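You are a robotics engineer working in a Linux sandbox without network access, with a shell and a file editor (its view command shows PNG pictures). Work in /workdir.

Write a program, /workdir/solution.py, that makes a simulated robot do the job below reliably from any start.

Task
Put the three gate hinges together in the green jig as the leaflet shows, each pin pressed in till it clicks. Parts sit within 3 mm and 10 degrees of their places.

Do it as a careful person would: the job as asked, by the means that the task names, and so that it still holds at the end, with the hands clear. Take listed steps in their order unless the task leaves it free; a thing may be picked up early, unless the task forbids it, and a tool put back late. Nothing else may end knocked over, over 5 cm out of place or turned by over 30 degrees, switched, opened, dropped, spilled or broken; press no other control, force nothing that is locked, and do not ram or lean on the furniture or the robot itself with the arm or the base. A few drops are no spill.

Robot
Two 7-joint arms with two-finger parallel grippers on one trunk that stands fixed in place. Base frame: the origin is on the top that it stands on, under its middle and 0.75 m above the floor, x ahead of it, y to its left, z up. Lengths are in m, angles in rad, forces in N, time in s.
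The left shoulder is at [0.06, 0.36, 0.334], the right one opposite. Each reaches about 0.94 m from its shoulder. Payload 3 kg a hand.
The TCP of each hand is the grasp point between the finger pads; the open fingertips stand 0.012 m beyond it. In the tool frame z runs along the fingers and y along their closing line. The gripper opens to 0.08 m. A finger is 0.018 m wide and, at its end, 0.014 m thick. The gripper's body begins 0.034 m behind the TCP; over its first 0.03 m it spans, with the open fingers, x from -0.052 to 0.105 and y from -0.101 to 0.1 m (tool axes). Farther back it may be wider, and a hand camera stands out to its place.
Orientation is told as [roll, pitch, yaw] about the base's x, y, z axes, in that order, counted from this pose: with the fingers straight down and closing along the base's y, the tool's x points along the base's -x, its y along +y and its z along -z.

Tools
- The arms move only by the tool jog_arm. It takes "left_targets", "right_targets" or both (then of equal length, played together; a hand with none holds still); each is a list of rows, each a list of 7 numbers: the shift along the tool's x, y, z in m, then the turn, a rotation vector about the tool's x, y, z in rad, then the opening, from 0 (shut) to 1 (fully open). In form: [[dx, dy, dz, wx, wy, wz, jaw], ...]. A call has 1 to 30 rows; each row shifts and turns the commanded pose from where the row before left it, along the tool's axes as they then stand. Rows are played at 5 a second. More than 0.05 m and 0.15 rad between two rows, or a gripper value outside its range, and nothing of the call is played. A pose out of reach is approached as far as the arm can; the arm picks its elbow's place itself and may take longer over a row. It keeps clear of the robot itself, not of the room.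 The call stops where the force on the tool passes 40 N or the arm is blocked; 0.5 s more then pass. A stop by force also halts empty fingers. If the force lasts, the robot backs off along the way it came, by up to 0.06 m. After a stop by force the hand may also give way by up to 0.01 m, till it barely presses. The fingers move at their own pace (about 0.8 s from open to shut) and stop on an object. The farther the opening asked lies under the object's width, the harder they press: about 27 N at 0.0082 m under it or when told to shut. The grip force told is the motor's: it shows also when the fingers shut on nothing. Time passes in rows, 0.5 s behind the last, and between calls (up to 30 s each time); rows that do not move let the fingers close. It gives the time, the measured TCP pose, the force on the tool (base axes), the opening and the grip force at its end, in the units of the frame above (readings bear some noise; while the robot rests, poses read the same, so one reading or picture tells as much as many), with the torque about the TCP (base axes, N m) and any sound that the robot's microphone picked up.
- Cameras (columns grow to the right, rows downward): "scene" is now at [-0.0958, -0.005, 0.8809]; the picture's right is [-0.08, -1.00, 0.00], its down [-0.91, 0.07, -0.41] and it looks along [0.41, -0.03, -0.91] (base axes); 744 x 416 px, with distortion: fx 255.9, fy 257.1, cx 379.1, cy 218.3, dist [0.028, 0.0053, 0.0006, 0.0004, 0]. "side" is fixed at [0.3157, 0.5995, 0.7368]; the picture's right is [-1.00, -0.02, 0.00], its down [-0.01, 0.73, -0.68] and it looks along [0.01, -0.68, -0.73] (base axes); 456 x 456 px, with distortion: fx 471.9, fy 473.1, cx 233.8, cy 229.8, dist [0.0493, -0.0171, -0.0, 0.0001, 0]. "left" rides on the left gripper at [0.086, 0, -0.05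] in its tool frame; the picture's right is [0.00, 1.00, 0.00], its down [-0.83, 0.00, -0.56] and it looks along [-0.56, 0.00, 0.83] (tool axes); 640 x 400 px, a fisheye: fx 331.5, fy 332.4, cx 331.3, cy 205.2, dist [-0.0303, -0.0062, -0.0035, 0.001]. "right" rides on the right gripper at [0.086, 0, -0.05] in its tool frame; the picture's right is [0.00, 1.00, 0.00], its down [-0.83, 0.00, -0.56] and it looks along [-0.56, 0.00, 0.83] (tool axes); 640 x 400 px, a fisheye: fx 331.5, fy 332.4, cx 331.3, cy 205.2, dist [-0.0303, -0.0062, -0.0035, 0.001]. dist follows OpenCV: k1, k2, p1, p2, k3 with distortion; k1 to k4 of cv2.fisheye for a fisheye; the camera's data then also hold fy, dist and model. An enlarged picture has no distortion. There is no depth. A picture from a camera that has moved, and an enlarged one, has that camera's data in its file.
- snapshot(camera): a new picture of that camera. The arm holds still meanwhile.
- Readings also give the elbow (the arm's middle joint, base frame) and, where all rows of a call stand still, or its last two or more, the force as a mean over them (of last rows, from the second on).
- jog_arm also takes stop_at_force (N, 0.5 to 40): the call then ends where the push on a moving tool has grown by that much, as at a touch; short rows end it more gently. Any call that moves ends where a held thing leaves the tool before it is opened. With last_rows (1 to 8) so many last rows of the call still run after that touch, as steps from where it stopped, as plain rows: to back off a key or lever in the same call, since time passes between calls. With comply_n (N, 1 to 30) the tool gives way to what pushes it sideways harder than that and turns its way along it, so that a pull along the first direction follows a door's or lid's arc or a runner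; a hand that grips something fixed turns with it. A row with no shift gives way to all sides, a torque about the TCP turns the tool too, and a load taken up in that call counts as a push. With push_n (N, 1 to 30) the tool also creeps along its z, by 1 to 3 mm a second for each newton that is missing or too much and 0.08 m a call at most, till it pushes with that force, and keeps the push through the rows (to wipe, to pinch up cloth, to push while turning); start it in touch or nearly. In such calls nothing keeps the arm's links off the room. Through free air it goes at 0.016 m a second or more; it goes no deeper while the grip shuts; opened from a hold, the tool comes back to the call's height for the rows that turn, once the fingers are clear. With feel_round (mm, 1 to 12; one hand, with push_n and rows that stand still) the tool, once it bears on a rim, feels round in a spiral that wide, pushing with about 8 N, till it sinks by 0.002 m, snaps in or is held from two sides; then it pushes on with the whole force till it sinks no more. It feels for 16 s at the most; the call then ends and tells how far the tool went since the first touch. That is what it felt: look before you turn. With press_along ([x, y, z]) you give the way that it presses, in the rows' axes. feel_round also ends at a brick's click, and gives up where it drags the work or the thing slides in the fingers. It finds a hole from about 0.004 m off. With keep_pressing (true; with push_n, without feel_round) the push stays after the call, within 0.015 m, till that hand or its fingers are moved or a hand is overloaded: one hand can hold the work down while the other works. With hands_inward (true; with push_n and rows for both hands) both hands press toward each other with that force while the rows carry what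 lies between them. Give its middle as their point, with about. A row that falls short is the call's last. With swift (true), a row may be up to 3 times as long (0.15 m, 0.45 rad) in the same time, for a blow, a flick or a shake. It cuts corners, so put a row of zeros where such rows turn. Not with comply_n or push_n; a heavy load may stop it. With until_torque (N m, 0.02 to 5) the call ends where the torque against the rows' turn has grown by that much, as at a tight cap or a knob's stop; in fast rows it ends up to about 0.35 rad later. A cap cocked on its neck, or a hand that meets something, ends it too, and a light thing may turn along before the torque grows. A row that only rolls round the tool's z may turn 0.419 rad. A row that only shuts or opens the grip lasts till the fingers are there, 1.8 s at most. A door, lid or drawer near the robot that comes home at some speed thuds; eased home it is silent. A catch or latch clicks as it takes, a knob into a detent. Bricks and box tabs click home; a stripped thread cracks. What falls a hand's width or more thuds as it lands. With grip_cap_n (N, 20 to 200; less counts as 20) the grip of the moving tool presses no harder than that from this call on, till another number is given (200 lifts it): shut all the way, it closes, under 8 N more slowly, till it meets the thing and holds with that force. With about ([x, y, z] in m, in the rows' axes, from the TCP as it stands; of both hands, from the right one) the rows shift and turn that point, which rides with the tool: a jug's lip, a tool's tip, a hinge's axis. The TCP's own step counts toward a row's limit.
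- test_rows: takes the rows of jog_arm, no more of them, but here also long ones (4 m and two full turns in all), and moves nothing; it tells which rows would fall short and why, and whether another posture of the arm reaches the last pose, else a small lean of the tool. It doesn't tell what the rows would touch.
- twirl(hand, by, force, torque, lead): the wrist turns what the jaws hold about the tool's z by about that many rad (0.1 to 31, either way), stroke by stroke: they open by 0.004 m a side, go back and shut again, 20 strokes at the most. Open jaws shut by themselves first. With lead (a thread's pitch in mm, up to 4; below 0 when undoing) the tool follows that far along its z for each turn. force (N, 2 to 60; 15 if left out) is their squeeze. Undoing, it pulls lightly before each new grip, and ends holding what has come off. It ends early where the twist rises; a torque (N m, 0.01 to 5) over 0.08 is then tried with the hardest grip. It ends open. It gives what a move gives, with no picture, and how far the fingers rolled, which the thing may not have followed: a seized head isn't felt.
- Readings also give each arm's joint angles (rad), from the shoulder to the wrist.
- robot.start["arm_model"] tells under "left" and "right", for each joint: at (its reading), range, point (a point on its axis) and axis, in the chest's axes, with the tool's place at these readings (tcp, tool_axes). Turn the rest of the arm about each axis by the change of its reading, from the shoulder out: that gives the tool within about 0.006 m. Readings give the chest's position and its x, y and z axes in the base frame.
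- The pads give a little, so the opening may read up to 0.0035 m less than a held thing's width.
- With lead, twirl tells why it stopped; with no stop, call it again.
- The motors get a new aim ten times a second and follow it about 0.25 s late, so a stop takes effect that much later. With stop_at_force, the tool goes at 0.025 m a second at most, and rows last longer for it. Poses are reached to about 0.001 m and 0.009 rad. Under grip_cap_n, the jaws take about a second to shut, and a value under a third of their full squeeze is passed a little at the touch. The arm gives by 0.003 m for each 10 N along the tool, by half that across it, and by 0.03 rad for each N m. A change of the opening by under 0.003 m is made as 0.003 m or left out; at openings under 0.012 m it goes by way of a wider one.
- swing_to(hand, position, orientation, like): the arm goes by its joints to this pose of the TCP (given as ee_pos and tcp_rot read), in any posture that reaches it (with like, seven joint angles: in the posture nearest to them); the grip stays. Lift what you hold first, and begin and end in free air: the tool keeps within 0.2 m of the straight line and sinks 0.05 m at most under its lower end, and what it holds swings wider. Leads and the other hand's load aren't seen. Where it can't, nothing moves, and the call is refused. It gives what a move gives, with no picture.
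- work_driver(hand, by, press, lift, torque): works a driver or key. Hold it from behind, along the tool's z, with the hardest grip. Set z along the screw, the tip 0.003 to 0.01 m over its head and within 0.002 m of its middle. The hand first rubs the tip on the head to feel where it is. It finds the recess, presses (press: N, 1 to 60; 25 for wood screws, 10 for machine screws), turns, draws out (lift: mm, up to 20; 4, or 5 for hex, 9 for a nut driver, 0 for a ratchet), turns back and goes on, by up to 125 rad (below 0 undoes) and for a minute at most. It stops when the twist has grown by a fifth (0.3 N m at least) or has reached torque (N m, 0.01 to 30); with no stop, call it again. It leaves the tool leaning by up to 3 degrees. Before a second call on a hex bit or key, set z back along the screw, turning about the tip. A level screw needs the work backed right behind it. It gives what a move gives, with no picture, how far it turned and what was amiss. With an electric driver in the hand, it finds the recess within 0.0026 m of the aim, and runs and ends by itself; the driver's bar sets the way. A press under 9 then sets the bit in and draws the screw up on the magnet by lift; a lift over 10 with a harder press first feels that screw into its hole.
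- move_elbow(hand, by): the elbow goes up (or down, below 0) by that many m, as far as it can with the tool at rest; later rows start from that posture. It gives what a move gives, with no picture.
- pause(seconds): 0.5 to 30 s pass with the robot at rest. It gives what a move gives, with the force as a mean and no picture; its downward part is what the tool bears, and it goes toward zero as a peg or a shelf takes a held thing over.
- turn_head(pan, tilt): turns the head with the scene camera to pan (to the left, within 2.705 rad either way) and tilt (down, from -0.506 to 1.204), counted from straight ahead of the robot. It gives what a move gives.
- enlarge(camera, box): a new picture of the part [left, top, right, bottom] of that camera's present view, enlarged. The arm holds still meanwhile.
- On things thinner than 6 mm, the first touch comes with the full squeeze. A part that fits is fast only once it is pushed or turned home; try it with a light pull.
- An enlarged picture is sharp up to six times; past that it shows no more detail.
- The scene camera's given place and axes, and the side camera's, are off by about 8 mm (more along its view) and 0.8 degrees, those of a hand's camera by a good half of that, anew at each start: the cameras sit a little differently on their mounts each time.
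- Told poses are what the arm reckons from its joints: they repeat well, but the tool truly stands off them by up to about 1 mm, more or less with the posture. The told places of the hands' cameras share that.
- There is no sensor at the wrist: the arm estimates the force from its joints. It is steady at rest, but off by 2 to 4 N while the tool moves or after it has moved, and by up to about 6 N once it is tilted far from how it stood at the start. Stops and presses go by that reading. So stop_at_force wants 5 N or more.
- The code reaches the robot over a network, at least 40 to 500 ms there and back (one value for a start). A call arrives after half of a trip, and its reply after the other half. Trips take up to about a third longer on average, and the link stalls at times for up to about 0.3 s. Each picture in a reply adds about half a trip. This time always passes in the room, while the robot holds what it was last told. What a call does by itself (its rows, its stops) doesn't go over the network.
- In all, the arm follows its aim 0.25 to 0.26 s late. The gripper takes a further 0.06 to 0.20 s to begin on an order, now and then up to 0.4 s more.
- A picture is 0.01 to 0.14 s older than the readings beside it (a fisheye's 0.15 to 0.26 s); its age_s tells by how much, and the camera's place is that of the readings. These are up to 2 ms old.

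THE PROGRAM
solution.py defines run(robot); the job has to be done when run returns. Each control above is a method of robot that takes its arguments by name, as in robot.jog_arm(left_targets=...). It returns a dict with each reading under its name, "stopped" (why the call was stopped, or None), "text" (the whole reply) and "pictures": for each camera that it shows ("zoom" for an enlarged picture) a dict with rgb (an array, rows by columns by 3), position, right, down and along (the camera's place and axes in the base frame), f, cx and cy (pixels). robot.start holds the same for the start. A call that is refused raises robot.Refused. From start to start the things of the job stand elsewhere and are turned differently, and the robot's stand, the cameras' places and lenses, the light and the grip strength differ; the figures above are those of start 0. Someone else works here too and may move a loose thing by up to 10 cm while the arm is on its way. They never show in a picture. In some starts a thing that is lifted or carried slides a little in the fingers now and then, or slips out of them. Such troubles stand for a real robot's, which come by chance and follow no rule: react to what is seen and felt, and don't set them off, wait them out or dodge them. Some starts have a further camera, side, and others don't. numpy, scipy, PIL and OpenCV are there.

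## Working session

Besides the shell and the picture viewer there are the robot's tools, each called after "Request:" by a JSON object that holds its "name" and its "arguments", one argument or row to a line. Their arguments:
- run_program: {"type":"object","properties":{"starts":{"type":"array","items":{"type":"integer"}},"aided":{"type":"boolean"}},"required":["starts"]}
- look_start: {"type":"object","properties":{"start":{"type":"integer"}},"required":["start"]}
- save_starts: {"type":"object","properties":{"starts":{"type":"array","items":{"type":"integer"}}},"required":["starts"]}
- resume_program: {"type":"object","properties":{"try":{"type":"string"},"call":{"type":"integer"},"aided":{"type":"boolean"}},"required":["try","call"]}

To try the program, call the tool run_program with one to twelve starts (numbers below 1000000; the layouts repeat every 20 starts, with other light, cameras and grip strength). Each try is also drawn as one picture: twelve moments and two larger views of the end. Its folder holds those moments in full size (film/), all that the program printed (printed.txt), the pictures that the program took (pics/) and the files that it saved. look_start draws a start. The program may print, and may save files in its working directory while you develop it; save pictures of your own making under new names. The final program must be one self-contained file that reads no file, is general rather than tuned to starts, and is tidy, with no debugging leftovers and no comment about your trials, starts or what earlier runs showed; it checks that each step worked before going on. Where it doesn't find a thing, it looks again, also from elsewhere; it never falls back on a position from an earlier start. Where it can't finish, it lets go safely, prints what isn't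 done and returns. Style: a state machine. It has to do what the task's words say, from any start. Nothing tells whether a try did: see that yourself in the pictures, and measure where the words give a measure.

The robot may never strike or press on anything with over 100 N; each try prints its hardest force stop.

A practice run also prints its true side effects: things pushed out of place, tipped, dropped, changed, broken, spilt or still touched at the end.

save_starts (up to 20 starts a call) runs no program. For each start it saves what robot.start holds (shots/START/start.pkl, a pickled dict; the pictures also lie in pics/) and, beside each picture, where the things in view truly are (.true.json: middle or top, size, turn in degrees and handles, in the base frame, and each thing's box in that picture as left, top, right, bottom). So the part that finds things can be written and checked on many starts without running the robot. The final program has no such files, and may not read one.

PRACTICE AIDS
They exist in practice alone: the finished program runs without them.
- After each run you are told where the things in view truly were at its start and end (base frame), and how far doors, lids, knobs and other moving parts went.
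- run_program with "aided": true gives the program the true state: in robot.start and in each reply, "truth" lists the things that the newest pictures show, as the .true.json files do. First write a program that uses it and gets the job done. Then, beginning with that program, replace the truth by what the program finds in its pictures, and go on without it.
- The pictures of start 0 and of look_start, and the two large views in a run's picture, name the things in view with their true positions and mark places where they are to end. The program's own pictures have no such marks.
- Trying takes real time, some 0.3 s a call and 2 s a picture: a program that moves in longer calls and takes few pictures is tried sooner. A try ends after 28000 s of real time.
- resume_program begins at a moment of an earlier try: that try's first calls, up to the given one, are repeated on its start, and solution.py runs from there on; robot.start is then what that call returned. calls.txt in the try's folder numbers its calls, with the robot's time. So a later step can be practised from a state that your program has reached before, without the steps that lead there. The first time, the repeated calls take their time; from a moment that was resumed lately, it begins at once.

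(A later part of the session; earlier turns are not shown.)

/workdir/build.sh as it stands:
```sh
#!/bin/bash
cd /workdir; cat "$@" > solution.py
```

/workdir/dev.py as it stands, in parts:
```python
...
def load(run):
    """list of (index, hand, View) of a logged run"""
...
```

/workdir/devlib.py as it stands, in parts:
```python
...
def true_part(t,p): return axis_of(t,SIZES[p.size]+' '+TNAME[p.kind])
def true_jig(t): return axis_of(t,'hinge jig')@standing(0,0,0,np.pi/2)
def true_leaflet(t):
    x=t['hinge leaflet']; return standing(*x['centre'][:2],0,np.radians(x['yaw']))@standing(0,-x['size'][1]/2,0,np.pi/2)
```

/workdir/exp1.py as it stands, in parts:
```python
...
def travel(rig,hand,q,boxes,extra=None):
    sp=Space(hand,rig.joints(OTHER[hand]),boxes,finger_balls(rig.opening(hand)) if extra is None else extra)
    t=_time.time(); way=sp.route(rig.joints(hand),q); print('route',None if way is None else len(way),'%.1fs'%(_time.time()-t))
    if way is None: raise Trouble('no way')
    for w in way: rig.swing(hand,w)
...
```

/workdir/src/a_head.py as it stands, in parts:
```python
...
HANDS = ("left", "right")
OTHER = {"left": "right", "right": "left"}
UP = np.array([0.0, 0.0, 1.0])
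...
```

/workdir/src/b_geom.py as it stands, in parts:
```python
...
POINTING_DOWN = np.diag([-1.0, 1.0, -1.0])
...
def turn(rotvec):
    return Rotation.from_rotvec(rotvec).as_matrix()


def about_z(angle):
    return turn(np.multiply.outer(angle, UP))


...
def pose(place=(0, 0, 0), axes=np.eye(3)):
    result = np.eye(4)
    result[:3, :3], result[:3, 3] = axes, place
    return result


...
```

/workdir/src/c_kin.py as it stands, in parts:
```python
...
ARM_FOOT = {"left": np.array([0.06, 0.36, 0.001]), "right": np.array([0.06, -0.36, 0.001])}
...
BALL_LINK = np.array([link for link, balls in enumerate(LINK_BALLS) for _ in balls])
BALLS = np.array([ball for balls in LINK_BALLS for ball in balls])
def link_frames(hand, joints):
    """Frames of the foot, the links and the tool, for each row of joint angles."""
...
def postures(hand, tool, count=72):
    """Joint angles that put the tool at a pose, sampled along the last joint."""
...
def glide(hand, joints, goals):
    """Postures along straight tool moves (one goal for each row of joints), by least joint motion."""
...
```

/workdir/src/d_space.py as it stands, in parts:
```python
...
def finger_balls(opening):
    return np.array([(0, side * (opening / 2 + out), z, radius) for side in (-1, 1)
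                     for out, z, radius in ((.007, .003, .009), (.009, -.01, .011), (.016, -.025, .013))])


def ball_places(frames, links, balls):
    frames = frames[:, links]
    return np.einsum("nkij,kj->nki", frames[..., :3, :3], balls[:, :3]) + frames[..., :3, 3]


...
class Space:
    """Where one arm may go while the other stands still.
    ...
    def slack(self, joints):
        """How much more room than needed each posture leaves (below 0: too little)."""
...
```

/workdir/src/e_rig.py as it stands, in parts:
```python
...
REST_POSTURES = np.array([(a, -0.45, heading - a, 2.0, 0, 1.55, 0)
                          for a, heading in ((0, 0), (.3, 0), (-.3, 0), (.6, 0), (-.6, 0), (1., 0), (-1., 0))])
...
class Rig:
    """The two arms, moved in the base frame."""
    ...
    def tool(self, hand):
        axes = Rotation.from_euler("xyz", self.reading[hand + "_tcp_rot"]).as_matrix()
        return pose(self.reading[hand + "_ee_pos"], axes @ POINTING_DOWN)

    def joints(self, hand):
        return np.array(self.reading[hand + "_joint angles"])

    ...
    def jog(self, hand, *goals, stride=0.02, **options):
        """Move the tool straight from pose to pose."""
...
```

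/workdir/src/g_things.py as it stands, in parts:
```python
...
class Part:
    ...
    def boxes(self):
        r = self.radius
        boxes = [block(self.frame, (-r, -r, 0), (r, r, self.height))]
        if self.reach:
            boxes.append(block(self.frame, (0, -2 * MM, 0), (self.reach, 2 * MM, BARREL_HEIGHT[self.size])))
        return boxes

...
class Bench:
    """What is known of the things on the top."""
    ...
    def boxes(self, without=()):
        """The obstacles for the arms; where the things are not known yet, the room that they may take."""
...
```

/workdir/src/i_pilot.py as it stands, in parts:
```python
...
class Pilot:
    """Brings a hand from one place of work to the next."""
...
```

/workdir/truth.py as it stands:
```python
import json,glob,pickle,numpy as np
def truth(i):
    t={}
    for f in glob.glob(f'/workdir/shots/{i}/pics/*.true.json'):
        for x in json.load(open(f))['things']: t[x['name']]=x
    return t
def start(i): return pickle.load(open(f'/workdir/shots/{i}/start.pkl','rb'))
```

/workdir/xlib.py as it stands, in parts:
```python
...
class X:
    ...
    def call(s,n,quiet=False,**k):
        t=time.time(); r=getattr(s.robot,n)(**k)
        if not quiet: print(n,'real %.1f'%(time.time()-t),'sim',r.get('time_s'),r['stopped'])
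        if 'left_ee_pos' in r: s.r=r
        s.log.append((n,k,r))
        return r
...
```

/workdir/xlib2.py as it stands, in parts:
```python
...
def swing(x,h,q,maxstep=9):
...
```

```bash
cd /workdir && cut -c1-330 runs/002_start0/printed.txt | head -70; cut -c1-300 runs/003_start0/printed.txt | head -40; cut -c1-300 runs/004_start0/printed.txt | head -30
```

```text
['Refused', 'start']
[{"name": "hinge jig", "centre": [0.299, -0.034, 0.014], "size": [0.26, 0.13, 0.028], "yaw": -21.0, "tilt": 0, "foot_top_z": [0.0, 0.028]}, {"name": "small lower leaf", "centre": [0.23, 0.148, 0.032], "size": [0.021, 0.063, 0.042], "yaw": -95.0, "tilt": 0, "foot_top_z": [0.011, 0.053]}, {"name": "small nylon washer", "centre": [
{'position': array([-0.0958, -0.005 ,  0.8809]), 'right': array([-0.0784, -0.9969,  0.    ]), 'down': array([-0.9073,  0.0714, -0.4145]), 'along': array([ 0.4132, -0.0325, -0.9101]), 'f': 1115.1, 'cx': 195.2, 'cy': 603.4, 'age_s': 0.126, 'rgb': (417, 744, 3)}
{'position': array([-0.0958, -0.005 ,  0.8809]), 'right': array([-0.0784, -0.9969,  0.    ]), 'down': array([-0.9073,  0.0714, -0.4145]), 'along': array([ 0.4132, -0.0325, -0.9101]), 'f': 2707.7, 'cx': 284.0, 'cy': 1291.3, 'age_s': 0.133, 'rgb': (417, 744, 3)}
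{'position': array([-0.0958, -0.005 ,  0.8809]), 'right': array([-0.0784, -0.9969,  0.    ]), 'down': array([-0.9073,  0.0714, -0.4145]), 'along': array([ 0.4132, -0.0325, -0.9101]), 'f': 2691.0, 'cx': -341.7, 'cy': 1282.5, 'age_s': 0.107, 'rgb': (417, 744, 3)}
{'position': array([-0.0958, -0.005 ,  0.8809]), 'right': array([-0.0784, -0.9969,  0.    ]), 'down': array([-0.9073,  0.0714, -0.4145]), 'along': array([ 0.4132, -0.0325, -0.9101]), 'f': 2563.8, 'cx': 288.2, 'cy': 878.0, 'age_s': 0.107, 'rgb': (417, 744, 3)}
{'position': array([-0.0958, -0.005 ,  0.8809]), 'right': array([-0.0784, -0.9969,  0.    ]), 'down': array([-0.9073,  0.0714, -0.4145]), 'along': array([ 0.4132, -0.0325, -0.9101]), 'f': 2558.8, 'cx': -308.8, 'cy': 875.5, 'age_s': 0.128, 'rgb': (417, 744, 3)}
{'position': array([-0.0958, -0.005 ,  0.8809]), 'right': array([-0.0784, -0.9969,  0.    ]), 'down': array([-0.9073,  0.0714, -0.4145]), 'along': array([ 0.4132, -0.0325, -0.9101]), 'f': 1339.9, 'cx': 380.2, 'cy': 225.5, 'age_s': 0.131, 'rgb': (417, 744, 3)}
{'position': array([-0.0958, -0.005 ,  0.8809]), 'right': array([-0.0784, -0.9969,  0.    ]), 'down': array([-0.9073,  0.0714, -0.4145]), 'along': array([ 0.4132, -0.0325, -0.9101]), 'f': 1490.2, 'cx': 775.9, 'cy': 221.7, 'age_s': 0.125, 'rgb': (417, 744, 3)}
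{'position': array([-0.0958, -0.005 ,  0.8809]), 'right': array([-0.0784, -0.9969,  0.    ]), 'down': array([-0.9073,  0.0714, -0.4145]), 'along': array([ 0.4132, -0.0325, -0.9101]), 'f': 1789.0, 'cx': -259.8, 'cy': 231.3, 'age_s': 0.115, 'rgb': (417, 744, 3)}
6.99 times; it has an f, cx and cy of its own
jog_arm real 0.9 sim 1.5 [] None
  want [0.5  0.28 0.33] [0, 0, 0] got [0.5002, 0.2807, 0.3299] [0.0, 0.0, 0.0] [0.099, -0.297, 0.075, 2.398, 0.026, 1.04, 0.159] [0.7, -0.7, 1.1]
time_s: 1.5
left_ee_pos: [0.5002, 0.2807, 0.3299]
left_tcp_rot: [0.0, 0.0, 0.0]
left_force: [0.7, -0.7, 1.1]
left_moment: [-0.05, 0.15, 0.0]
left_gripper_width: 0.08
left_grip_force: 0.0
left_joint angles: [0.099, -0.297, 0.075, 2.398, 0.026, 1.04, 0.159]
left_elbow: [0.045, 0.3549, 0.6599]
right_ee_pos: [0.664, -0.2061, 0.3015]
right_tcp_rot: [-0.001, 0.0, 0.0]
right_force: [-0.2, -0.2, 0.2]
right_moment: [0.01, -0.01, 0.02]
right_gripper_width: 0.08
right_grip_force: 0.1
right_joint angles: [0.187, 0.251, 0.068, 1.819, -0.019, 1.072, 0.262]
right_elbow: [0.2149, -0.3251, 0.6198]
left joints allow a turn about the tool's z of: [4.538, -2.618]
chest position: [0.0001, -0.0001, 0.3341]
chest axes: [[1.0, 0.0, 0.0], [0.0, 1.0, 0.0], [0.0, 0.0, 1.0]]
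head pan, tilt: [-0.079, 1.143]
dict_keys(['stopped', 'text', 'time_s', 'left_ee_pos', 'left_tcp_rot', 'left_force', 'left_moment', 'left_gripper_width', 'left_grip_force', 'left_joint angles', 'left_elbow', 'right_ee_pos', 'right_tcp_rot', 'right_force', 'right_moment', 'right_gripper_width', 'right_grip_force', 'right_joint angl
jog_arm real 0.8 sim 2.7 [] None
  want [ 0.66 -0.21  0.36] [0, 0, 0] got [0.6595, -0.2108, 0.36] [-0.001, 0.0, -0.002] [0.182, 0.194, 0.066, 1.745, -0.012, 1.203, 0.253] [0.5, 0.6, -2.2]
swing_to real 2.1 sim 5.8 [] None
time_s: 5.8
left_ee_pos: [0.5001, 0.2802, 0.3298]
left_tcp_rot: [0.0, 0.0, 0.0]
left_force: [0.8, -0.9, 1.4]
left_moment: [-0.05, 0.16, 0.01]
left_gripper_width: 0.08
left_grip_force: 0.1
left_joint angles: [0.099, -0.297, 0.075, 2.398, 0.026, 1.04, 0.159]
left_elbow: [0.046, 0.355, 0.6601]
right_ee_pos: [0.3297, -0.3799, 0.3297]
right_tcp_rot: [0.0, 0.0, 0.002]
right_force: [2.1, -0.1, -0.6]
right_moment: [0.07, 0.07, -0.07]
jog_arm real 1.0 sim 1.5 None
  want [0.5  0.28 0.36] [0 0 0] got [0.5, 0.2798, 0.3602] [0.0, 0.0, 0.0] q [0.099, -0.325, 0.075, 2.344, 0.026, 1.121, 0.159] el [0.037, 0.3559, 0.6599] F [-0.4, -1.0, 0.6] w 0.08 0.0
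jog_arm real 0.8 sim 2.8 None
  want [ 0.66 -0.21  0.36] [0 0 0] got [0.6595, -0.2102, 0.3597] [-0.001, 0.0, -0.002] q [0.183, 0.195, 0.068, 1.745, -0.014, 1.203, 0.255] el [0.199, -0.3288, 0.6283] F [1.2, 0.3, -2.4] w 0.08 0.0
jog_arm real 1.3 sim 4.9 None
  want [0.5  0.45 0.33] [0 0 0] got [0.5002, 0.4509, 0.3299] [-0.002, 0.002, 0.0] q [-0.047, -0.293, -0.148, 2.391, -0.049, 1.042, -0.164] el [0.0461, 0.3721, 0.6599] F [-0.3, -1.8, -1.3] w 0.08 0.1
jog_arm real 1.5 sim 7.3 None
  want [ 0.42 -0.25  0.36] [0 0 0] got [0.4198, -0.2502, 0.3594] [0.001, -0.002, -0.002] q [0.204, -0.559, 0.082, 2.543, 0.047, 1.154, 0.257] el [-0.0371, -0.373, 0.6461] F [0.4, 0.1, -1.1] w 0.08 0.1
0.34 0 0.6 every row is in reach
0.34 1.57 0.5 every row is in reach
0.34 -1.57 0.4 every row is in reach
0.34 3.1 0.6 right hand would fall short: row 3 (row 3: the arm would meet the robot's body; short by 0.068 m and 0.0 rad; another posture of the arm reaches the last pose)
0.3 0 0.4 right hand would fall short: row 2, 3 (row 2: the arm would meet the robot's body; short by 0.025 m and 0.0 rad; another posture of the arm reaches the last pose)
0.3 1.57 0.4 right hand would fall short: row 2, 3 (row 2: the arm would meet the robot's body; short by 0.025 m and 0.0 rad; another posture of the arm reaches the last pose)
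0.3 -1.57 0.5 right hand would fall short: row 2, 3 (row 2: the arm would meet the robot's body; short by 0.025 m and 0.0 rad; another posture of the arm reaches the last pose)
0.3 3.1 0.6 right hand would fall short: row 2, 3 (row 2: the arm would meet the robot's body; short by 0.043 m and 0.0 rad; another posture of the arm reaches the last pose)
0.27 0 0.4 right hand would fall short: row 2, 3 (row 2: the arm would meet the robot's body; short by 0.056 m and 0.0 rad; another posture of the arm reaches the last pose)
0.27 1.57 0.4 right hand would fall short: row 2, 3 (row 2: joint 4 at its end (1 is at the shoulder); short by 0.056 m and 0.0 rad; another posture of the arm reaches the last pose)
0.27 -1.57 0.5 right hand would fall short: row 2, 3 (row 2: joint 4 at its end (1 is at the shoulder); short by 0.056 m and 0.0 rad; another posture of the arm reaches the last pose)
0.27 3.1 0.5 right hand would fall short: row 2, 3 (row 2: the arm would meet the robot's body; short by 0.073 m and 0.0 rad; another posture of the arm reaches the last pose)
0.24 0 0.4 right hand would fall short: row 2, 3 (row 2: the arm would meet the robot's body; short by 0.086 m and 0.0 rad; no clear posture reaches the last pose from here; it does with the tool turned by [-0.367, 0.367, 0.0] rad about the base axes)
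0.24 1.57 0.7 right hand would fall short: row 2, 3 (row 2: the arm would meet the robot's body; short by 0.102 m and 0.0 rad; no clear posture reaches the last pose from here; it does with the tool turned by [-0.367, 0.367, 0.0] rad about the base axes)
0.24 -1.57 0.4 right hand would fall short: row 2, 3 (row 2: the arm would meet the robot's body; short by 0.088 m and 0.0 rad; no clear posture reaches the last pose from here; it does with the tool turned by [0.0, 0.524, 0.0] rad about the base axes)
0.24 3.1 0.5 right hand would fall short: row 2, 3 (row 2: the arm would meet the robot's body; short by 0.102 m and 0.0 rad; another posture of the arm reaches the last pose)
0.21 0 0.4 right hand would fall short: row 2, 3 (row 2: the arm would meet the robot's body; short by 0.115 m and 0.0 rad; no clear posture reaches the last pose from here)
0.21 1.57 0.4 right hand would fall short: row 2, 3 (row 2: joint 4 at its end (1 is at the shoulder); short by 0.115 m and 0.0 rad; no clear posture reaches the last pose from here)
0.21 -1.57 0.4 right hand would fall short: row 2, 3 (row 2: the arm would meet the robot's body; short by 0.115 m and 0.0 rad; no clear posture reaches the last pose from here)
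0.21 3.1 0.5 right hand would fall short: row 2, 3 (row 2: the arm would meet the robot's body; short by 0.132 m and 0.0 rad; no clear posture reaches the last pose from here; it does with the tool turned by [-0.175, 0.192, 0.0] rad about the base axes)
0.18 0 0.3 right hand would fall short: row 2, 3 (row 2: joint 4 at its end (1 is at the shoulder); short by 0.145 m and 0.0 rad; no clear posture reaches the last pose from here)
0.18 1.57 0.4 right hand would fall short: row 2, 3 (row 2: joint 4 at its end (1 is at the shoulder); short by 0.145 m and 0.0 rad; no clear posture reaches the last pose from here)
```

```bash
cd /workdir && cat > exp3.py <<'E'

KEEP_RGB=False; VERBOSE=False
def note(*a): print('#',*a)
import time
def run(robot):
    global GAP_ARMS,GAP_SELF
    rig,bench=Rig(robot),Bench(); pilot=Pilot(rig,bench)
    t={x['name']:x for x in robot.start['truth']}
    for h in HANDS:
        g=rig.tool(h); g[2,3]=.37; rig.jog(h,g,stride=.04)
    for h in HANDS: pilot.travel(h,REST_POSTURES[0])
    for x in rig.call('snapshot',camera='scene')['truth']: t[x['name']]=x
    bench.jig=true_jig(t); bench.leaflet=true_leaflet(t)
    for p in bench.parts:
        try: p.frame=true_part(t,p)
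        except KeyError: print('missing',p.name)
    bench.surveyed=True
    rng=np.random.default_rng(1); data=[]; T0=time.time()
    for hand,base,flip,count in (('right','left',0,45),('left','left',1,30),('left','left',0,12),('left','right',0,20)):
        done=0
        for h in HANDS: pilot.travel(h,REST_POSTURES[0])
        for attempt in range(600):
            if done>=count: break
            a=rng.uniform(-1.2,.5)*(1 if base=='left' else -1); out=np.array([np.cos(a),np.sin(a),0]); z=rng.uniform(.05,.2)
            axes=turn(np.r_[rng.normal(size=2)*.15,0])@about_z(rng.uniform(-np.pi,np.pi))@POINTING_DOWN
            r0=.26 if (hand!=base or flip) else .36
            far=pose(ARM_FOOT[base]+out*r0+z*UP,axes); near=pose(ARM_FOOT[base]+out*(r0-.18)+z*UP,axes)
            park=REST_POSTURES[0].copy()
            if hand!=base and done%5==4: park=REST_POSTURES[rng.integers(7)]
            elif hand!=base: park=rig.joints(OTHER[hand])
            Q=postures(hand,far,60); Q=Q[(np.abs(Q[:,0])<2.2)&((np.abs(Q[:,4])>1.7)==bool(flip))]
            if not len(Q): continue
            sp=Space(hand,park,bench.boxes(),finger_balls(.03)); Q=Q[sp.slack(Q)>.005]
            if not len(Q): continue
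            q=Q[np.argmin(np.abs(Q[:,2])+np.abs(np.sin(Q[:,4]))+rng.uniform(0,.6,len(Q)))]
            tr=glide(hand,q,near)[0]; tr=np.array([tr[int(i)]+(tr[min(int(i)+1,len(tr)-1)]-tr[int(i)])*(i%1) for i in np.linspace(0,len(tr)-2,65)])
            keep=GAP_ARMS,GAP_SELF; GAP_ARMS,GAP_SELF=GAP_ARMS*0+.004,.004
            bad=np.flatnonzero(sp.slack(tr)<0); n=bad[0]-1 if len(bad) else len(tr)-1
            GAP_ARMS,GAP_SELF=keep
            if n<3 or np.abs(np.diff(tr[:n+1],axis=0)).max()>.06: continue
            fr=link_frames(hand,tr[n]); P=ball_places(fr,BALL_LINK,BALLS)[0]; O=ball_places(link_frames(base,tr[n] if base==hand else park),BALL_LINK,BALLS)[0]
            m,o=BALL_LINK>=5,BALL_LINK<=2
            if (np.linalg.norm(P[m][:,None]-O[o],axis=2)-BALLS[m,3][:,None]-BALLS[o,3]).min()>.02: continue
            try:
                pilot.travel(OTHER[hand],park); pilot.travel(hand,tr[0])
            except Trouble as e: print('skip',e); continue
            tools=link_frames(hand,tr)[:,8]; tool=rig.tool(hand); sh=(tools[n][:3,3]-tool[:3,3])@tool[:3,:3]
            txt=robot.test_rows(**{hand+'_targets':[[*map(float,sh),0,0,0,1]]})['text']
            lo,hi=0,n+1; qlo=rig.joints(hand); t1=time.time()
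            while hi-lo>1:
                k=(lo+hi)//2
                try:
                    r=rig.call('swing_to',hand=hand,position=tools[k,:3,3].tolist(),orientation=Rotation.from_matrix(tools[k,:3,:3]@POINTING_DOWN).as_euler('xyz').tolist(),like=tr[k].tolist()); lo=k; qlo=rig.joints(hand)
                    if r['stopped']: print('STOPPED',r['stopped']); break
                except Trouble as e: hi=k
            data.append(dict(hand=hand,base=base,flip=flip,track=tr,n=n,lo=lo,hi=hi,q=qlo,other=rig.joints(OTHER[hand]),txt=txt)); done+=1
            print('PROBE',hand,base,flip,n,lo,'swing short %.3f'%np.linalg.norm(tools[n,:3,3]-tools[lo,:3,3]),'dq %.2f'%np.abs(qlo-tr[lo]).max(),'%.0fs'%(time.time()-t1),txt[:150])
            try: rig.swing(hand,tr[0])
            except Trouble as e: print('back',e)
            _pickle.dump(data,open('probe.pkl','wb'))
            if time.time()-T0>1500: return
E
./build.sh src/[a-i]_*.py devlib.py exp3.py harness.py
```

```text
(no output)
```

Request:
{"name": "run_program", "arguments": {
  "starts": [12],
  "aided": true
}}

```text
start 12: the program ran to its end; ended at 1028 s after 927 calls; force stops 0; side effects: none; picture: runs/012_start12/film.png
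truly, at the start (base frame, m): hinge jig middle [0.297, -0.023, 0.014], turned 34.0 degrees; small lower leaf middle [0.247, 0.176, 0.032], turned -85.0 degrees; small nylon washer middle [0.309, -0.379, 0.023], turned -84.0 degrees; small upper leaf middle [0.367, 0.327, 0.039], turned -85.0 degrees; medium lower leaf middle [0.238, 0.315, 0.036], turned -85.0 degrees; medium nylon washer middle [0.297, -0.26, 0.023], turned -84.0 degrees; medium upper leaf middle [0.37, 0.256, 0.043], turned -85.0 degrees; large lower leaf middle [0.248, 0.246, 0.039], turned -85.0 degrees; large nylon washer middle [0.303, -0.319, 0.023], turned -84.0 degrees; large upper leaf middle [0.373, 0.186, 0.048], turned -85.0 degrees; small hinge pin middle [0.383, -0.311, 0.037], turned 6.0 degrees; medium hinge pin middle [0.389, -0.371, 0.037], turned 6.0 degrees; large hinge pin middle [0.377, -0.251, 0.037], turned 6.0 degrees; hinge leaflet middle [0.579, -0.055, 0.133], turned -96.0 degrees; hinge leaf board middle [0.305, 0.251, 0.006], turned -85.0 degrees; hinge pin board middle [0.343, -0.315, 0.014], turned -84.0 degrees
truly, at the end (base frame, m): hinge jig middle [0.297, -0.023, 0.014], turned 34.0 degrees; small lower leaf middle [0.245, 0.179, 0.032], turned -88.0 degrees; small nylon washer middle [0.309, -0.379, 0.023], turned -84.0 degrees; small upper leaf middle [0.358, 0.322, 0.039], turned -68.0 degrees; medium lower leaf middle [0.241, 0.314, 0.036], turned -85.0 degrees; medium nylon washer middle [0.297, -0.26, 0.023], turned -84.0 degrees; medium upper leaf middle [0.37, 0.256, 0.043], turned -85.0 degrees; large lower leaf middle [0.248, 0.246, 0.039], turned -85.0 degrees; large nylon washer middle [0.303, -0.319, 0.023], turned -84.0 degrees; large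 upper leaf middle [0.373, 0.186, 0.048], turned -85.0 degrees; small hinge pin middle [0.383, -0.311, 0.037], turned 6.0 degrees; medium hinge pin middle [0.389, -0.371, 0.037], turned 6.0 degrees; large hinge pin middle [0.377, -0.251, 0.037], turned 6.0 degrees; hinge pin board middle [0.343, -0.315, 0.014], turned -84.0 degrees; hinge leaflet middle [0.579, -0.055, 0.133], turned -96.0 degrees
 
  [887] swing_to REFUSED it found no way there; nothing moved {'position': [0.163, -0.255, 0.06], 'like': [1.515, 0.611, -0.103, 2.006, -0.03, 0.414, -0.267]}
  [888] swing_to REFUSED it found no way there; nothing moved {'position': [0.167, -0.251, 0.06], 'like': [1.508, 0.604, -0.103, 2.02, -0.029, 0.407, -0.275]}
PROBE left right 0 42 37 swing short 0.014 dq 0.04 2s left hand would fall short: row 1 (row 1: the arm would meet the robot's body; short by 0.015 m and 0.0 rad; no clear posture reaches the last pose fr
  [893] swing_to REFUSED it found no way there; nothing moved {'position': [0.148, -0.205, 0.053], 'like': [1.371, 0.535, 0.041, 2.143, -0.048, 0.435, 1.409]}
  [894] swing_to REFUSED it found no way there; nothing moved {'position': [0.155, -0.193, 0.053], 'like': [1.355, 0.514, 0.041, 2.183, -0.046, 0.416, 1.392]}
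  [897] swing_to REFUSED it found no way there; nothing moved {'position': [0.157, -0.19, 0.053], 'like': [1.352, 0.51, 0.041, 2.191, -0.046, 0.412, 1.389]}
PROBE left right 0 38 22 swing short 0.045 dq 0.01 2s left hand would fall short: row 1 (row 1: the arm would meet the robot's body; short by 0.043 m and 0.0 rad; no clear posture reaches the last pose fr
  [905] swing_to REFUSED it found no way there; nothing moved {'position': [0.205, -0.353, 0.088], 'like': [1.054, 0.943, 0.376, 1.323, -0.092, 0.994, -1.657]}
PROBE left right 0 43 40 swing short 0.008 dq 0.01 3s left hand would fall short: row 1 (row 1: the arm would meet the other arm; short by 0.008 m and 0.0 rad; no clear posture reaches the last pose from 
  [915] swing_to REFUSED it found no way there; nothing moved {'position': [0.145, -0.187, 0.073], 'like': [1.422, 0.47, 0.018, 2.159, -0.365, 0.578, -2.65]}
PROBE left right 0 25 23 swing short 0.006 dq 0.04 2s left hand would fall short: row 1 (row 1: the arm would meet the other arm; short by 0.004 m and 0.0 rad; no clear posture reaches the last pose from 
  [922] swing_to REFUSED it found no way there; nothing moved {'position': [0.245, -0.308, 0.13], 'like': [1.041, 0.634, 0.266, 1.781, -0.065, 0.573, -1.591]}
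  [925] swing_to REFUSED it found no way there; nothing moved {'position': [0.254, -0.306, 0.13], 'like': [1.028, 0.635, 0.267, 1.779, -0.062, 0.576, -1.606]}
  [926] swing_to REFUSED it found no way there; nothing moved {'position': [0.259, -0.304, 0.13], 'like': [1.02, 0.636, 0.267, 1.778, -0.06, 0.578, -1.616]}
PROBE left right 0 48 18 swing short 0.084 dq 0.03 1s every row is in reach
real time 636 s
```

```bash
cd /workdir; cat > t6.py <<'E'
from dev import *
import re
D=pickle.load(open('runs/012_start12/probe.pkl','rb'))
def gaps(d,q):
    h=d['hand']; fr=link_frames(h,q); P=ball_places(fr,BALL_LINK,BALLS)[0]
    O=ball_places(link_frames(d['base'],q if d['base']==h else d['other']),BALL_LINK,BALLS)[0]
    G=np.linalg.norm(P[:,None]-O,axis=2)-BALLS[:,3][:,None]-BALLS[:,3]
    return np.array([[G[BALL_LINK==a][:,BALL_LINK==b].min() for b in range(3)] for a in (5,6,7,8)])*1e3
if __name__=='__main__':
  for d in D:
    q=d['track'][min(d['hi'],d['n'])]; g=gaps(d,q); T=link_frames(d['hand'],d['track'])[:,8,:3,3]
    m=re.search(r'short by ([\d.]+)',d['txt']); why=re.search(r'row 1: ([^;]*)',d['txt'])
    fr=link_frames(d['hand'],q)[0]; rad=lambda p:np.hypot(*(p[:2]-ARM_FOOT[d['base']][:2]))*1e3
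    print(d['hand'][0],d['base'][0],d['flip'],'END' if d['lo']==d['n'] else 'lo0' if d['lo']==0 else '   ','sw %3.0f jog %3.0f'%(1e3*np.linalg.norm(T[d['n']]-T[d['lo']]),1e3*float(m.group(1)) if m else 0),(why.group(1)[-9:] if why else '').ljust(9),' | '.join(' '.join('%3.0f'%v for v in r) for r in g),'r5 %.0f r7 %.0f tcp %.0f z %.0f'%(rad(fr[5,:3,3]),rad(fr[7,:3,3]),rad(fr[8,:3,3]),fr[8,2,3]*1e3),'oq1 %.1f'%d['other'][0])
E
python3 t6.py
```

```text
r l 0     sw  17 jog   0           214  23 110 | 214  55  84 | 146  19  80 | 100  29  86 r5 222 r7 162 tcp 195 z 194 oq1 -0.0
r l 0     sw  17 jog  16 other arm 257  96 197 | 203  18 114 | 153  22 114 | 122  53 137 r5 274 r7 187 tcp 179 z 164 oq1 -0.0
r l 0     sw  11 jog   0           156  11  33 | 200  94 112 | 157 118 123 | 135 115 151 r5 204 r7 217 tcp 209 z 132 oq1 -0.0
r l 0     sw  23 jog   0           203  20  77 | 221  98 121 | 173 104 121 |  84  42  74 r5 227 r7 214 tcp 201 z 164 oq1 -0.0
r l 0     sw  20 jog  19 other arm 194  63 146 | 169  22 122 | 130  53 142 |  51  47 151 r5 261 r7 194 tcp 201 z 110 oq1 -0.6
r l 0     sw   8 jog   0           155  11  90 | 187  93 173 | 105  63 131 |  65  62 145 r5 247 r7 252 tcp 207 z 80 oq1 -0.6
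r l 0     sw  17 jog  15 other arm 163  33 123 | 167  19 116 | 130  56 139 |  59  36 120 r5 244 r7 189 tcp 206 z 114 oq1 -0.6
r l 0     sw  20 jog  18 other arm 217  90 160 | 182  22 121 | 137  42 134 |  99  68 149 r5 273 r7 196 tcp 190 z 127 oq1 -0.6
r l 0     sw  37 jog  10 other arm 177  26 121 | 177  39 134 | 125  58 129 |  83  62 137 r5 252 r7 208 tcp 178 z 110 oq1 -0.6
r l 0     sw   8 jog   0           131  10  27 | 165  93  99 |  82  51  98 |  61  54 122 r5 198 r7 206 tcp 226 z 107 oq1 0.3
r l 0     sw   8 jog   0           152  10  25 | 194  94  94 | 120  77  67 |  80  66  87 r5 198 r7 203 tcp 209 z 137 oq1 0.3
r l 0     sw  11 jog  12 other arm 168  73 164 | 121  13  84 |  71  36  98 |  44  36 119 r5 242 r7 160 tcp 164 z 80 oq1 0.3
r l 0     sw  17 jog   0           187  15  76 | 200  88  97 | 148  93  91 | 106  83 101 r5 221 r7 192 tcp 198 z 154 oq1 0.3
r l 0     sw  11 jog   0           145  11  82 | 142  56  66 | 107  72 109 | 105  95 150 r5 210 r7 165 tcp 195 z 102 oq1 0.3
r l 0     sw   3 jog   4 ot's body  99   6  65 | 152  92 125 | 121 110 160 |  43  59 177 r5 214 r7 214 tcp 206 z 61 oq1 -0.3
r l 0     sw  37 jog   0           221  28 111 | 263 107 164 | 214 113 135 | 173 118 136 r5 257 r7 242 tcp 249 z 196 oq1 -0.3
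r l 0     sw  22 jog   0           206  20 101 | 234 100 139 | 193 107 145 | 128  72 130 r5 246 r7 223 tcp 240 z 172 oq1 -0.3
r l 0     sw  20 jog   0           189  20 107 | 196  88 127 | 125  54 118 |  98  66 136 r5 247 r7 213 tcp 240 z 132 oq1 -0.3
r l 0     sw  11 jog   0           167  12  81 | 190  95 146 | 141 115 160 | 110 110 172 r5 239 r7 233 tcp 221 z 107 oq1 -0.3
r l 0     sw  11 jog  11 other arm 171  21  98 | 153  56  70 | 112  65  97 |  23  14 121 r5 219 r7 162 tcp 181 z 117 oq1 0.6
r l 0 END sw   0 jog   0           182  25  63 | 182  82  74 | 129  78  78 |  48   6  79 r5 210 r7 180 tcp 153 z 143 oq1 0.6
r l 0     sw  37 jog  35 ot's body 156  99 144 | 159  91  98 |  75  38  81 |  47  38 102 r5 259 r7 193 tcp 209 z 111 oq1 0.6
r l 0     sw  31 jog   0           149  26  20 | 190 109  64 | 153 120  86 |  90  76  99 r5 201 r7 201 tcp 221 z 134 oq1 0.6
r l 0     sw   6 jog   5 other arm 217  37  93 | 200  89  98 | 142  71  85 |  66   7  34 r5 229 r7 197 tcp 133 z 164 oq1 0.6
r l 0     sw  37 jog   0           223  29 123 | 222  78 143 | 178  80 147 | 109  70 126 r5 258 r7 223 tcp 221 z 159 oq1 -0.3
r l 0     sw  34 jog   0           198  24 123 | 215  83 152 | 168  88 151 |  79  36 104 r5 263 r7 233 tcp 204 z 141 oq1 -0.3
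r l 0     sw  20 jog   0           187  17  96 | 223  98 154 | 175 113 146 |  87  51 103 r5 248 r7 244 tcp 201 z 152 oq1 -0.3
r l 0     sw  48 jog  46 ot's body 196 103 196 | 165  75 170 | 125  98 183 |  47  55 153 r5 300 r7 234 tcp 187 z 61 oq1 -0.3
r l 0     sw  11 jog  10 other arm 180  53 145 | 138  14 112 |  84  32 118 |  37  38 134 r5 250 r7 180 tcp 165 z 83 oq1 -0.3
r l 0     sw  20 jog  19 other arm 141  29 121 | 153  23 116 |  76  28 104 |  48  37 126 r5 240 r7 190 tcp 201 z 95 oq1 -0.6
r l 0     sw  23 jog  23 other arm 182 105 188 | 144  19 116 | 107  59 144 |  43  43 154 r5 269 r7 186 tcp 198 z 95 oq1 -0.6
r l 0     sw  28 jog  10 other arm 189  20 113 | 226  95 150 | 182 103 151 | 108  68 134 r5 259 r7 234 tcp 226 z 157 oq1 -0.6
r l 0     sw  20 jog  19 other arm 281  78 143 | 248  69 147 | 198  22 123 | 115  22 110 r5 276 r7 218 tcp 206 z 200 oq1 -0.6
r l 0     sw  20 jog  20 other arm 207  45 128 | 171  22 121 | 131  49 138 |  48  21 111 r5 255 r7 193 tcp 198 z 118 oq1 -0.6
r l 0     sw  11 jog   0           165  12  20 | 209  95  66 | 169 116  80 | 143 110 113 r5 189 r7 186 tcp 223 z 171 oq1 0.6
r l 0     sw  34 jog  33 ot's body 123  27  28 | 168 110  74 | 129 108  97 |  49  44 100 r5 203 r7 201 tcp 198 z 102 oq1 0.6
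r l 0     sw  23 jog   0           172  34  17 | 219 116  85 | 180 142  92 | 134 113 114 r5 204 r7 223 tcp 226 z 157 oq1 0.6
r l 0     sw   8 jog   8 ot's body 188  30 114 | 148  26  49 |  96  27  65 |  49  10  90 r5 212 r7 137 tcp 134 z 129 oq1 0.6
r l 0     sw  31 jog  30 ot's body 189  99 167 | 134  33  77 | 103  69 116 |  43  40 138 r5 250 r7 164 tcp 201 z 100 oq1 0.6
r l 0     sw  11 jog  11 other arm 257  93 185 | 217  26 101 | 162  13  54 | 116  29  51 r5 260 r7 173 tcp 150 z 197 oq1 0.3
r l 0     sw  56 jog  56 ot's body 185  85 177 | 152  58 117 |  99  58 107 |  62  54 113 r5 268 r7 195 tcp 133 z 98 oq1 0.3
r l 0     sw  31 jog   0           208  23 107 | 196  51  73 | 146  54  75 | 106  43 100 r5 219 r7 159 tcp 167 z 173 oq1 0.3
r l 0     sw   8 jog   8 other arm 183  69 156 | 131  10  72 |  94  49 110 |  58  51 146 r5 238 r7 154 tcp 181 z 99 oq1 0.3
r l 0     sw  28 jog  27 ot's body 124  25  48 | 153 101  85 |  74  44  96 |  48  44 120 r5 207 r7 193 tcp 204 z 89 oq1 0.3
r l 0     sw  17 jog   0           168  15  34 | 203  98 101 | 158 114 108 | 131 117 119 r5 203 r7 208 tcp 201 z 145 oq1 0.3
l l 1     sw  22 jog  21 ot's body 239  89  96 | 173  21 121 | 135  51 138 |  46  36 138 r5 272 r7 193 tcp 206 z 123 oq1 0.0
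l l 1     sw  36 jog  34 ot's body 228 167  95 | 151  95  94 | 116  94 129 |  41  39 122 r5 265 r7 194 tcp 198 z 85 oq1 0.0
l l 1     sw  20 jog  19 ot's body 175  85  83 | 138  62  66 |  93  59  89 |  34  27 112 r5 239 r7 161 tcp 156 z 101 oq1 0.0
l l 1     sw  34 jog  34 ot's body 170 125 100 | 125  89  96 |  82  75 135 |  34  40 131 r5 266 r7 189 tcp 173 z 52 oq1 0.0
l l 1     sw   3 jog   0           192 160  87 | 119  72  72 |  33   5  83 |  71  73 152 r5 241 r7 169 tcp 153 z 66 oq1 0.0
l l 1     sw  45 jog  42 ot's body 232 123 118 | 160  88 158 | 121  97 175 |  45  44 142 r5 311 r7 228 tcp 189 z 70 oq1 0.0
l l 1     sw  37 jog  36 ot's body 231 179 106 | 150 108 112 | 116 104 146 |  38  42 134 r5 286 r7 207 tcp 198 z 67 oq1 0.0
l l 1     sw  17 jog  14 ot's body 161  90  83 | 132  72  62 |  93  72  99 |  39  32  98 r5 238 r7 166 tcp 173 z 86 oq1 0.0
l l 1     sw  17 jog  18 ot's body 161 132  91 | 143 107  29 | 112  95  77 |  35  35  95 r5 258 r7 188 tcp 203 z 83 oq1 0.0
l l 1 END sw   0 jog   0           121  63  75 | 121  77  60 |  36  14  85 |  81  83 146 r5 220 r7 168 tcp 175 z 67 oq1 0.0
l l 1     sw  22 jog  32 ot's body 217 131  85 | 165  96  18 | 125  93  49 |  46  37  86 r5 248 r7 172 tcp 193 z 126 oq1 0.0
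l l 1     sw   3 jog   0           188  88  69 | 166  84  17 | 117  82  32 |  59  43  76 r5 227 r7 162 tcp 189 z 135 oq1 0.0
l l 1 END sw   0 jog   0           212  93  78 | 174  52  47 | 101  29  15 |  83  52  91 r5 230 r7 148 tcp 167 z 155 oq1 0.0
l l 1     sw  42 jog  41 ot's body 179 116  99 | 140  99  98 | 111 100 143 |  43  47 138 r5 271 r7 197 tcp 206 z 62 oq1 0.0
l l 1     sw  42 jog  42 ot's body 211 178 100 | 136 100 100 |  86  76 122 |  41  45 137 r5 268 r7 198 tcp 173 z 58 oq1 0.0
l l 1     sw  39 jog  38 ot's body 242 163 100 | 168  88 120 | 131  92 142 |  46  39 119 r5 277 r7 206 tcp 204 z 102 oq1 0.0
l l 1     sw  34 jog  35 ot's body 211 162  98 | 128  81 104 | 100  91 154 |  36  43 155 r5 264 r7 190 tcp 198 z 51 oq1 0.0
l l 1     sw  22 jog  22 ot's body 157 127  96 | 129  88  81 |  55  22  60 |  53  61 129 r5 255 r7 182 tcp 145 z 77 oq1 0.0
l l 1     sw  17 jog   9 ot's body 247 109  82 | 172  17  90 | 129  41 108 |  70  33 118 r5 240 r7 167 tcp 188 z 137 oq1 0.0
l l 1     sw  28 jog  27 ot's body 233 145  89 | 188 118  24 | 145 112  43 |  54  35  69 r5 266 r7 192 tcp 198 z 139 oq1 0.0
l l 1 END sw   0 jog   0           256 145  79 | 187  51  53 | 140  58  64 |  52   4  42 r5 230 r7 148 tcp 176 z 172 oq1 0.0
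l l 1     sw   6 jog   4 ot's body 232 159  86 | 162  73  65 | 116  72  84 |  29   8  68 r5 250 r7 169 tcp 170 z 126 oq1 0.0
l l 1     sw   3 jog   0           251 107  84 | 180  14 102 | 135  33 114 |  49   6  84 r5 245 r7 177 tcp 185 z 141 oq1 0.0
l l 1 END sw   0 jog   0           265 118  86 | 192  24  98 | 148  37 108 |  60   6  75 r5 247 r7 174 tcp 192 z 158 oq1 0.0
l l 1 END sw   0 jog   0           249 115  77 | 176  21  79 | 133  42  96 |  46   5  76 r5 229 r7 158 tcp 189 z 150 oq1 0.0
l l 1     sw  39 jog  38 ot's body 177 142  99 | 159 120  60 | 124 107  89 |  46  43  86 r5 272 r7 202 tcp 206 z 93 oq1 0.0
l l 1     sw  45 jog  43 ot's body 226 174 101 | 164 119 125 | 130 113 154 |  45  55 163 r5 272 r7 220 tcp 212 z 80 oq1 0.0
l l 1     sw  14 jog  11 ot's body 183  87  81 | 164  69  58 | 119  73  72 |  45  22  51 r5 238 r7 164 tcp 170 z 135 oq1 0.0
l l 1     sw  31 jog  30 ot's body 222 161  89 | 146  84  83 | 110  85 119 |  37  45 147 r5 253 r7 183 tcp 192 z 90 oq1 0.0
l l 1     sw   3 jog   0           195  90  71 | 169  80  19 | 128  86  43 |  65  50  75 r5 226 r7 159 tcp 189 z 141 oq1 0.0
l l 0 END sw   0 jog   0            69  18  45 | 131  97 135 | 156 147 180 | 109 119 198 r5 204 r7 234 tcp 275 z 78 oq1 0.0
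l l 0 END sw   0 jog   0           160  99  18 | 181 145  54 | 203 187 153 | 153 153 145 r5 223 r7 297 tcp 301 z 100 oq1 0.0
l r 0     sw  70 jog  34 ot's body 245 187 133 | 193 126  88 | 132  95 109 |  84  67  72 r5 237 r7 218 tcp 192 z 126 oq1 0.0
l r 0     sw  14 jog  13 other arm 235 194 109 | 156 103  16 | 119  93  57 |  42  31 101 r5 263 r7 177 tcp 195 z 120 oq1 0.0
l r 0     sw  45 jog  10 other arm 242 176 131 | 205 123  86 | 158 120 118 |  66  45  96 r5 226 r7 222 tcp 198 z 135 oq1 0.0
l r 0     sw  42 jog  42 other arm 179 157 130 | 142 107  86 | 113 100 141 |  43  50 135 r5 213 r7 206 tcp 195 z 65 oq1 0.0
l r 0     sw  65 jog  59 other arm 192 169 119 | 163 128  86 | 141 130 161 |  62  67 128 r5 223 r7 252 tcp 195 z 71 oq1 -0.3
l r 0     sw 101 jog  49 other arm 208 174 118 | 171 130  88 | 139 114 151 | 113 111 156 r5 223 r7 241 tcp 249 z 93 oq1 -0.3
l r 0     sw  56 jog  21 other arm 253 221 134 | 200 165  90 | 150 133 103 |  76  57  57 r5 263 r7 250 tcp 190 z 115 oq1 -0.3
l r 0     sw  79 jog  12 other arm 276 217 129 | 227 146  75 | 184 145  81 | 103  79  66 r5 261 r7 225 tcp 226 z 162 oq1 -0.3
l r 0 END sw   0 jog   0           284 204 126 | 239 141  83 | 183 123  68 | 111  59   6 r5 244 r7 222 tcp 173 z 189 oq1 -0.3
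l r 0     sw  31 jog  30 ot's body 208 116 169 | 151  35 116 | 115  73 146 |  48  44 132 r5 218 r7 192 tcp 198 z 87 oq1 0.9
l r 0     sw  14 jog  13 ot's body 223 177 172 | 169 100 111 | 121  87 119 |  32  16  85 r5 244 r7 205 tcp 164 z 105 oq1 0.9
l r 0 lo0 sw  70 jog  24 other arm 246 124 184 | 205  68 138 | 175  97 176 |  96  71 151 r5 230 r7 232 tcp 257 z 126 oq1 0.9
l r 0     sw  42 jog  20 other arm 220 111 147 | 175  42  99 | 111  51  95 |  82  55 138 r5 200 r7 189 tcp 198 z 124 oq1 0.9
l r 0     sw  42 jog  41 ot's body 245 212 200 | 166 120 109 | 128 109 133 |  43  45 145 r5 291 r7 211 tcp 201 z 88 oq1 0.9
l r 0     sw  48 jog  46 other arm 287 182 122 | 216  96  59 | 174 104  59 |  85  51  56 r5 225 r7 174 tcp 212 z 191 oq1 0.3
l r 0     sw  14 jog  15 ot's body 182 160 115 | 107  68  29 |  38  16  91 |  42  48 122 r5 231 r7 158 tcp 153 z 60 oq1 0.3
l r 0     sw  45 jog  43 ot's body 220 202 152 | 137 111  62 | 106  98 116 |  45  51 138 r5 276 r7 200 tcp 195 z 53 oq1 0.3
l r 0     sw   8 jog   8 other arm 182 139 130 | 148  85  85 |  66  12  72 |  76  77 143 r5 196 r7 193 tcp 145 z 88 oq1 0.3
l r 0     sw   6 jog   4 other arm 207 175 109 | 123  85   9 |  93  77  81 |  51  60 117 r5 255 r7 168 tcp 192 z 73 oq1 0.3
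l r 0     sw  84 jog   0           246 214 132 | 207 149  82 | 121  77  52 | 140 133 130 r5 258 r7 233 tcp 207 z 130 oq1 -0.3
```

```bash
cd /workdir && cat > t7.py <<'E'
from t6 import *
def skel(h,q):
    f=link_frames(h,q)[0,:,:3,3]; P=[f[0],f[1],f[3],f[4],f[5],f[7],f[8]]
    return [np.linspace(a,b,60) for a,b in zip(P,P[1:])]
for d in D:
    q=d['track'][min(d['hi'],d['n'])]; T=link_frames(d['hand'],d['track'])[:,8,:3,3]
    m=re.search(r'short by ([\d.]+)',d['txt']); sw=1e3*np.linalg.norm(T[d['n']]-T[d['lo']]); jog=1e3*float(m.group(1)) if m else 0
    if d['base']==d['hand']: continue
    A,B=skel(d['hand'],q),skel(d['base'],d['other']); M=np.array([[np.linalg.norm(a[:,None]-b,axis=2).min() for b in B[:3]] for a in A[2:]])*1e3
    print(d['hand'][0],'B' if sw-jog>6 else ' ','sw %3.0f jog %3.0f'%(sw,jog),' | '.join(' '.join('%3.0f'%v for v in r) for r in M),'oq1 %.1f'%d['other'][0])
E
python3 t7.py | sort -k2,2 -s
```

```text
r   sw  17 jog  16 633 584 573 | 275 275 413 | 190 190 355 | 179 185 355 oq1 -0.0
r   sw  20 jog  19 578 464 445 | 261 261 366 | 194 194 372 | 194 194 372 oq1 -0.6
r   sw  17 jog  15 543 438 421 | 244 246 358 | 189 190 378 | 189 190 378 oq1 -0.6
r   sw  20 jog  18 598 478 460 | 273 272 369 | 196 196 353 | 190 196 353 oq1 -0.6
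r   sw  11 jog  12 543 522 541 | 242 249 465 | 160 168 429 | 160 168 429 oq1 0.3
r   sw   3 jog   4 455 449 490 | 214 224 434 | 209 220 465 | 206 224 473 oq1 -0.3
r   sw  11 jog  11 554 545 584 | 219 219 441 | 162 163 410 | 162 163 410 oq1 0.6
r   sw   0 jog   0 542 538 586 | 210 210 419 | 180 180 394 | 153 176 394 oq1 0.6
r   sw  37 jog  35 526 524 579 | 259 265 497 | 193 196 442 | 193 196 442 oq1 0.6
r   sw   6 jog   5 583 576 610 | 231 231 426 | 198 198 404 | 133 179 404 oq1 0.6
r   sw  48 jog  46 571 515 496 | 300 312 453 | 234 245 455 | 187 245 455 oq1 -0.3
r   sw  11 jog  10 564 496 480 | 250 254 408 | 180 186 408 | 165 186 408 oq1 -0.3
r   sw  20 jog  19 521 437 417 | 240 245 370 | 190 193 401 | 190 193 401 oq1 -0.6
r   sw  23 jog  23 549 427 421 | 269 276 375 | 186 192 386 | 186 192 386 oq1 -0.6
r   sw  20 jog  19 624 591 566 | 287 285 357 | 228 228 342 | 206 213 342 oq1 -0.6
r   sw  20 jog  20 590 496 469 | 255 254 365 | 193 194 374 | 193 194 375 oq1 -0.6
r   sw  34 jog  33 468 468 569 | 203 205 440 | 197 199 422 | 198 202 422 oq1 0.6
r   sw   8 jog   8 565 558 596 | 212 212 432 | 137 137 385 | 134 137 385 oq1 0.6
r   sw  31 jog  30 559 551 589 | 250 252 481 | 164 168 431 | 164 168 431 oq1 0.6
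r   sw  11 jog  11 632 606 610 | 264 264 416 | 184 183 345 | 150 163 345 oq1 0.3
r   sw  56 jog  56 562 550 569 | 268 276 495 | 195 199 443 | 133 198 443 oq1 0.3
r   sw   8 jog   8 559 542 558 | 238 240 454 | 154 157 414 | 154 157 414 oq1 0.3
r   sw  28 jog  27 479 479 548 | 207 209 439 | 193 197 439 | 193 197 440 oq1 0.3
l   sw  14 jog  13 567 524 520 | 263 264 439 | 177 178 401 | 177 178 401 oq1 0.0
l   sw  42 jog  42 472 462 496 | 213 227 446 | 205 216 470 | 195 216 470 oq1 0.0
l   sw  65 jog  59 445 431 462 | 223 231 419 | 223 231 462 | 195 260 493 oq1 -0.3
l   sw   0 jog   0 573 528 510 | 252 252 367 | 229 229 369 | 173 202 375 oq1 -0.3
l   sw  31 jog  30 499 499 645 | 218 221 437 | 192 196 408 | 192 196 408 oq1 0.9
l   sw  14 jog  13 556 555 616 | 244 246 482 | 205 206 441 | 164 206 441 oq1 0.9
l   sw  42 jog  41 589 587 640 | 291 295 529 | 211 215 466 | 201 215 466 oq1 0.9
l   sw  48 jog  46 596 567 576 | 239 239 375 | 184 184 357 | 182 182 357 oq1 0.3
l   sw  14 jog  15 520 505 531 | 231 244 470 | 158 172 447 | 153 172 447 oq1 0.3
l   sw  45 jog  43 553 537 555 | 276 286 497 | 200 213 473 | 195 213 473 oq1 0.3
l   sw   8 jog   8 476 476 552 | 196 200 441 | 190 194 442 | 145 198 444 oq1 0.3
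l   sw   6 jog   4 562 543 558 | 255 260 472 | 168 177 434 | 168 177 434 oq1 0.3
r B sw  17 jog   0 571 547 545 | 230 230 375 | 174 174 339 | 170 170 339 oq1 -0.0
r B sw  11 jog   0 456 451 500 | 204 204 397 | 204 204 407 | 209 216 422 oq1 -0.0
r B sw  23 jog   0 529 508 516 | 231 231 390 | 217 217 392 | 201 211 397 oq1 -0.0
r B sw   8 jog   0 477 448 448 | 247 250 397 | 246 249 438 | 207 259 477 oq1 -0.6
r B sw  37 jog  10 562 469 445 | 252 253 372 | 208 209 390 | 178 209 390 oq1 -0.6
r B sw   8 jog   0 458 455 515 | 198 198 411 | 197 198 420 | 206 210 446 oq1 0.3
r B sw   8 jog   0 468 465 526 | 198 198 402 | 195 195 403 | 203 203 406 oq1 0.3
r B sw  17 jog   0 541 526 548 | 223 223 408 | 194 194 392 | 193 193 392 oq1 0.3
r B sw  11 jog   0 521 511 541 | 210 211 431 | 165 167 419 | 165 167 419 oq1 0.3
r B sw  37 jog   0 548 496 480 | 262 262 375 | 251 251 381 | 244 244 381 oq1 -0.3
r B sw  22 jog   0 537 503 492 | 250 250 381 | 228 228 386 | 226 226 388 oq1 -0.3
r B sw  20 jog   0 543 518 513 | 247 247 403 | 213 213 409 | 213 213 413 oq1 -0.3
r B sw  11 jog   0 500 478 483 | 240 240 405 | 232 233 425 | 221 235 450 oq1 -0.3
r B sw  31 jog   0 465 465 573 | 202 202 406 | 196 196 394 | 201 201 394 oq1 0.6
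r B sw  37 jog   0 579 526 505 | 261 261 384 | 225 225 387 | 221 223 390 oq1 -0.3
r B sw  34 jog   0 569 517 498 | 263 263 407 | 233 233 408 | 204 229 408 oq1 -0.3
r B sw  20 jog   0 531 508 505 | 248 248 415 | 242 242 423 | 201 234 424 oq1 -0.3
r B sw  28 jog  10 532 511 506 | 259 259 404 | 235 235 401 | 226 232 401 oq1 -0.6
r B sw  11 jog   0 481 480 551 | 193 193 382 | 187 187 365 | 190 190 365 oq1 0.6
r B sw  23 jog   0 448 448 558 | 207 207 392 | 207 207 387 | 223 223 388 oq1 0.6
r B sw  31 jog   0 576 558 572 | 224 224 397 | 165 165 357 | 160 160 357 oq1 0.3
r B sw  17 jog   0 481 476 524 | 205 205 398 | 202 202 400 | 201 207 405 oq1 0.3
l B sw  70 jog  34 535 516 524 | 237 237 418 | 218 218 424 | 192 217 430 oq1 0.0
l B sw  45 jog  10 508 492 507 | 226 226 407 | 220 220 417 | 198 220 424 oq1 0.0
l B sw 101 jog  49 438 430 469 | 223 226 418 | 223 227 452 | 241 243 465 oq1 -0.3
l B sw  56 jog  21 555 509 492 | 263 263 411 | 250 252 429 | 190 246 453 oq1 -0.3
l B sw  79 jog  12 569 507 489 | 262 262 389 | 227 227 385 | 225 225 385 oq1 -0.3
l B sw  70 jog  24 460 460 605 | 230 230 408 | 226 226 392 | 232 232 392 oq1 0.9
l B sw  42 jog  20 486 486 585 | 200 200 405 | 188 188 383 | 189 189 383 oq1 0.9
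l B sw  84 jog   0 548 509 496 | 258 258 417 | 233 233 421 | 207 230 421 oq1 -0.3
```

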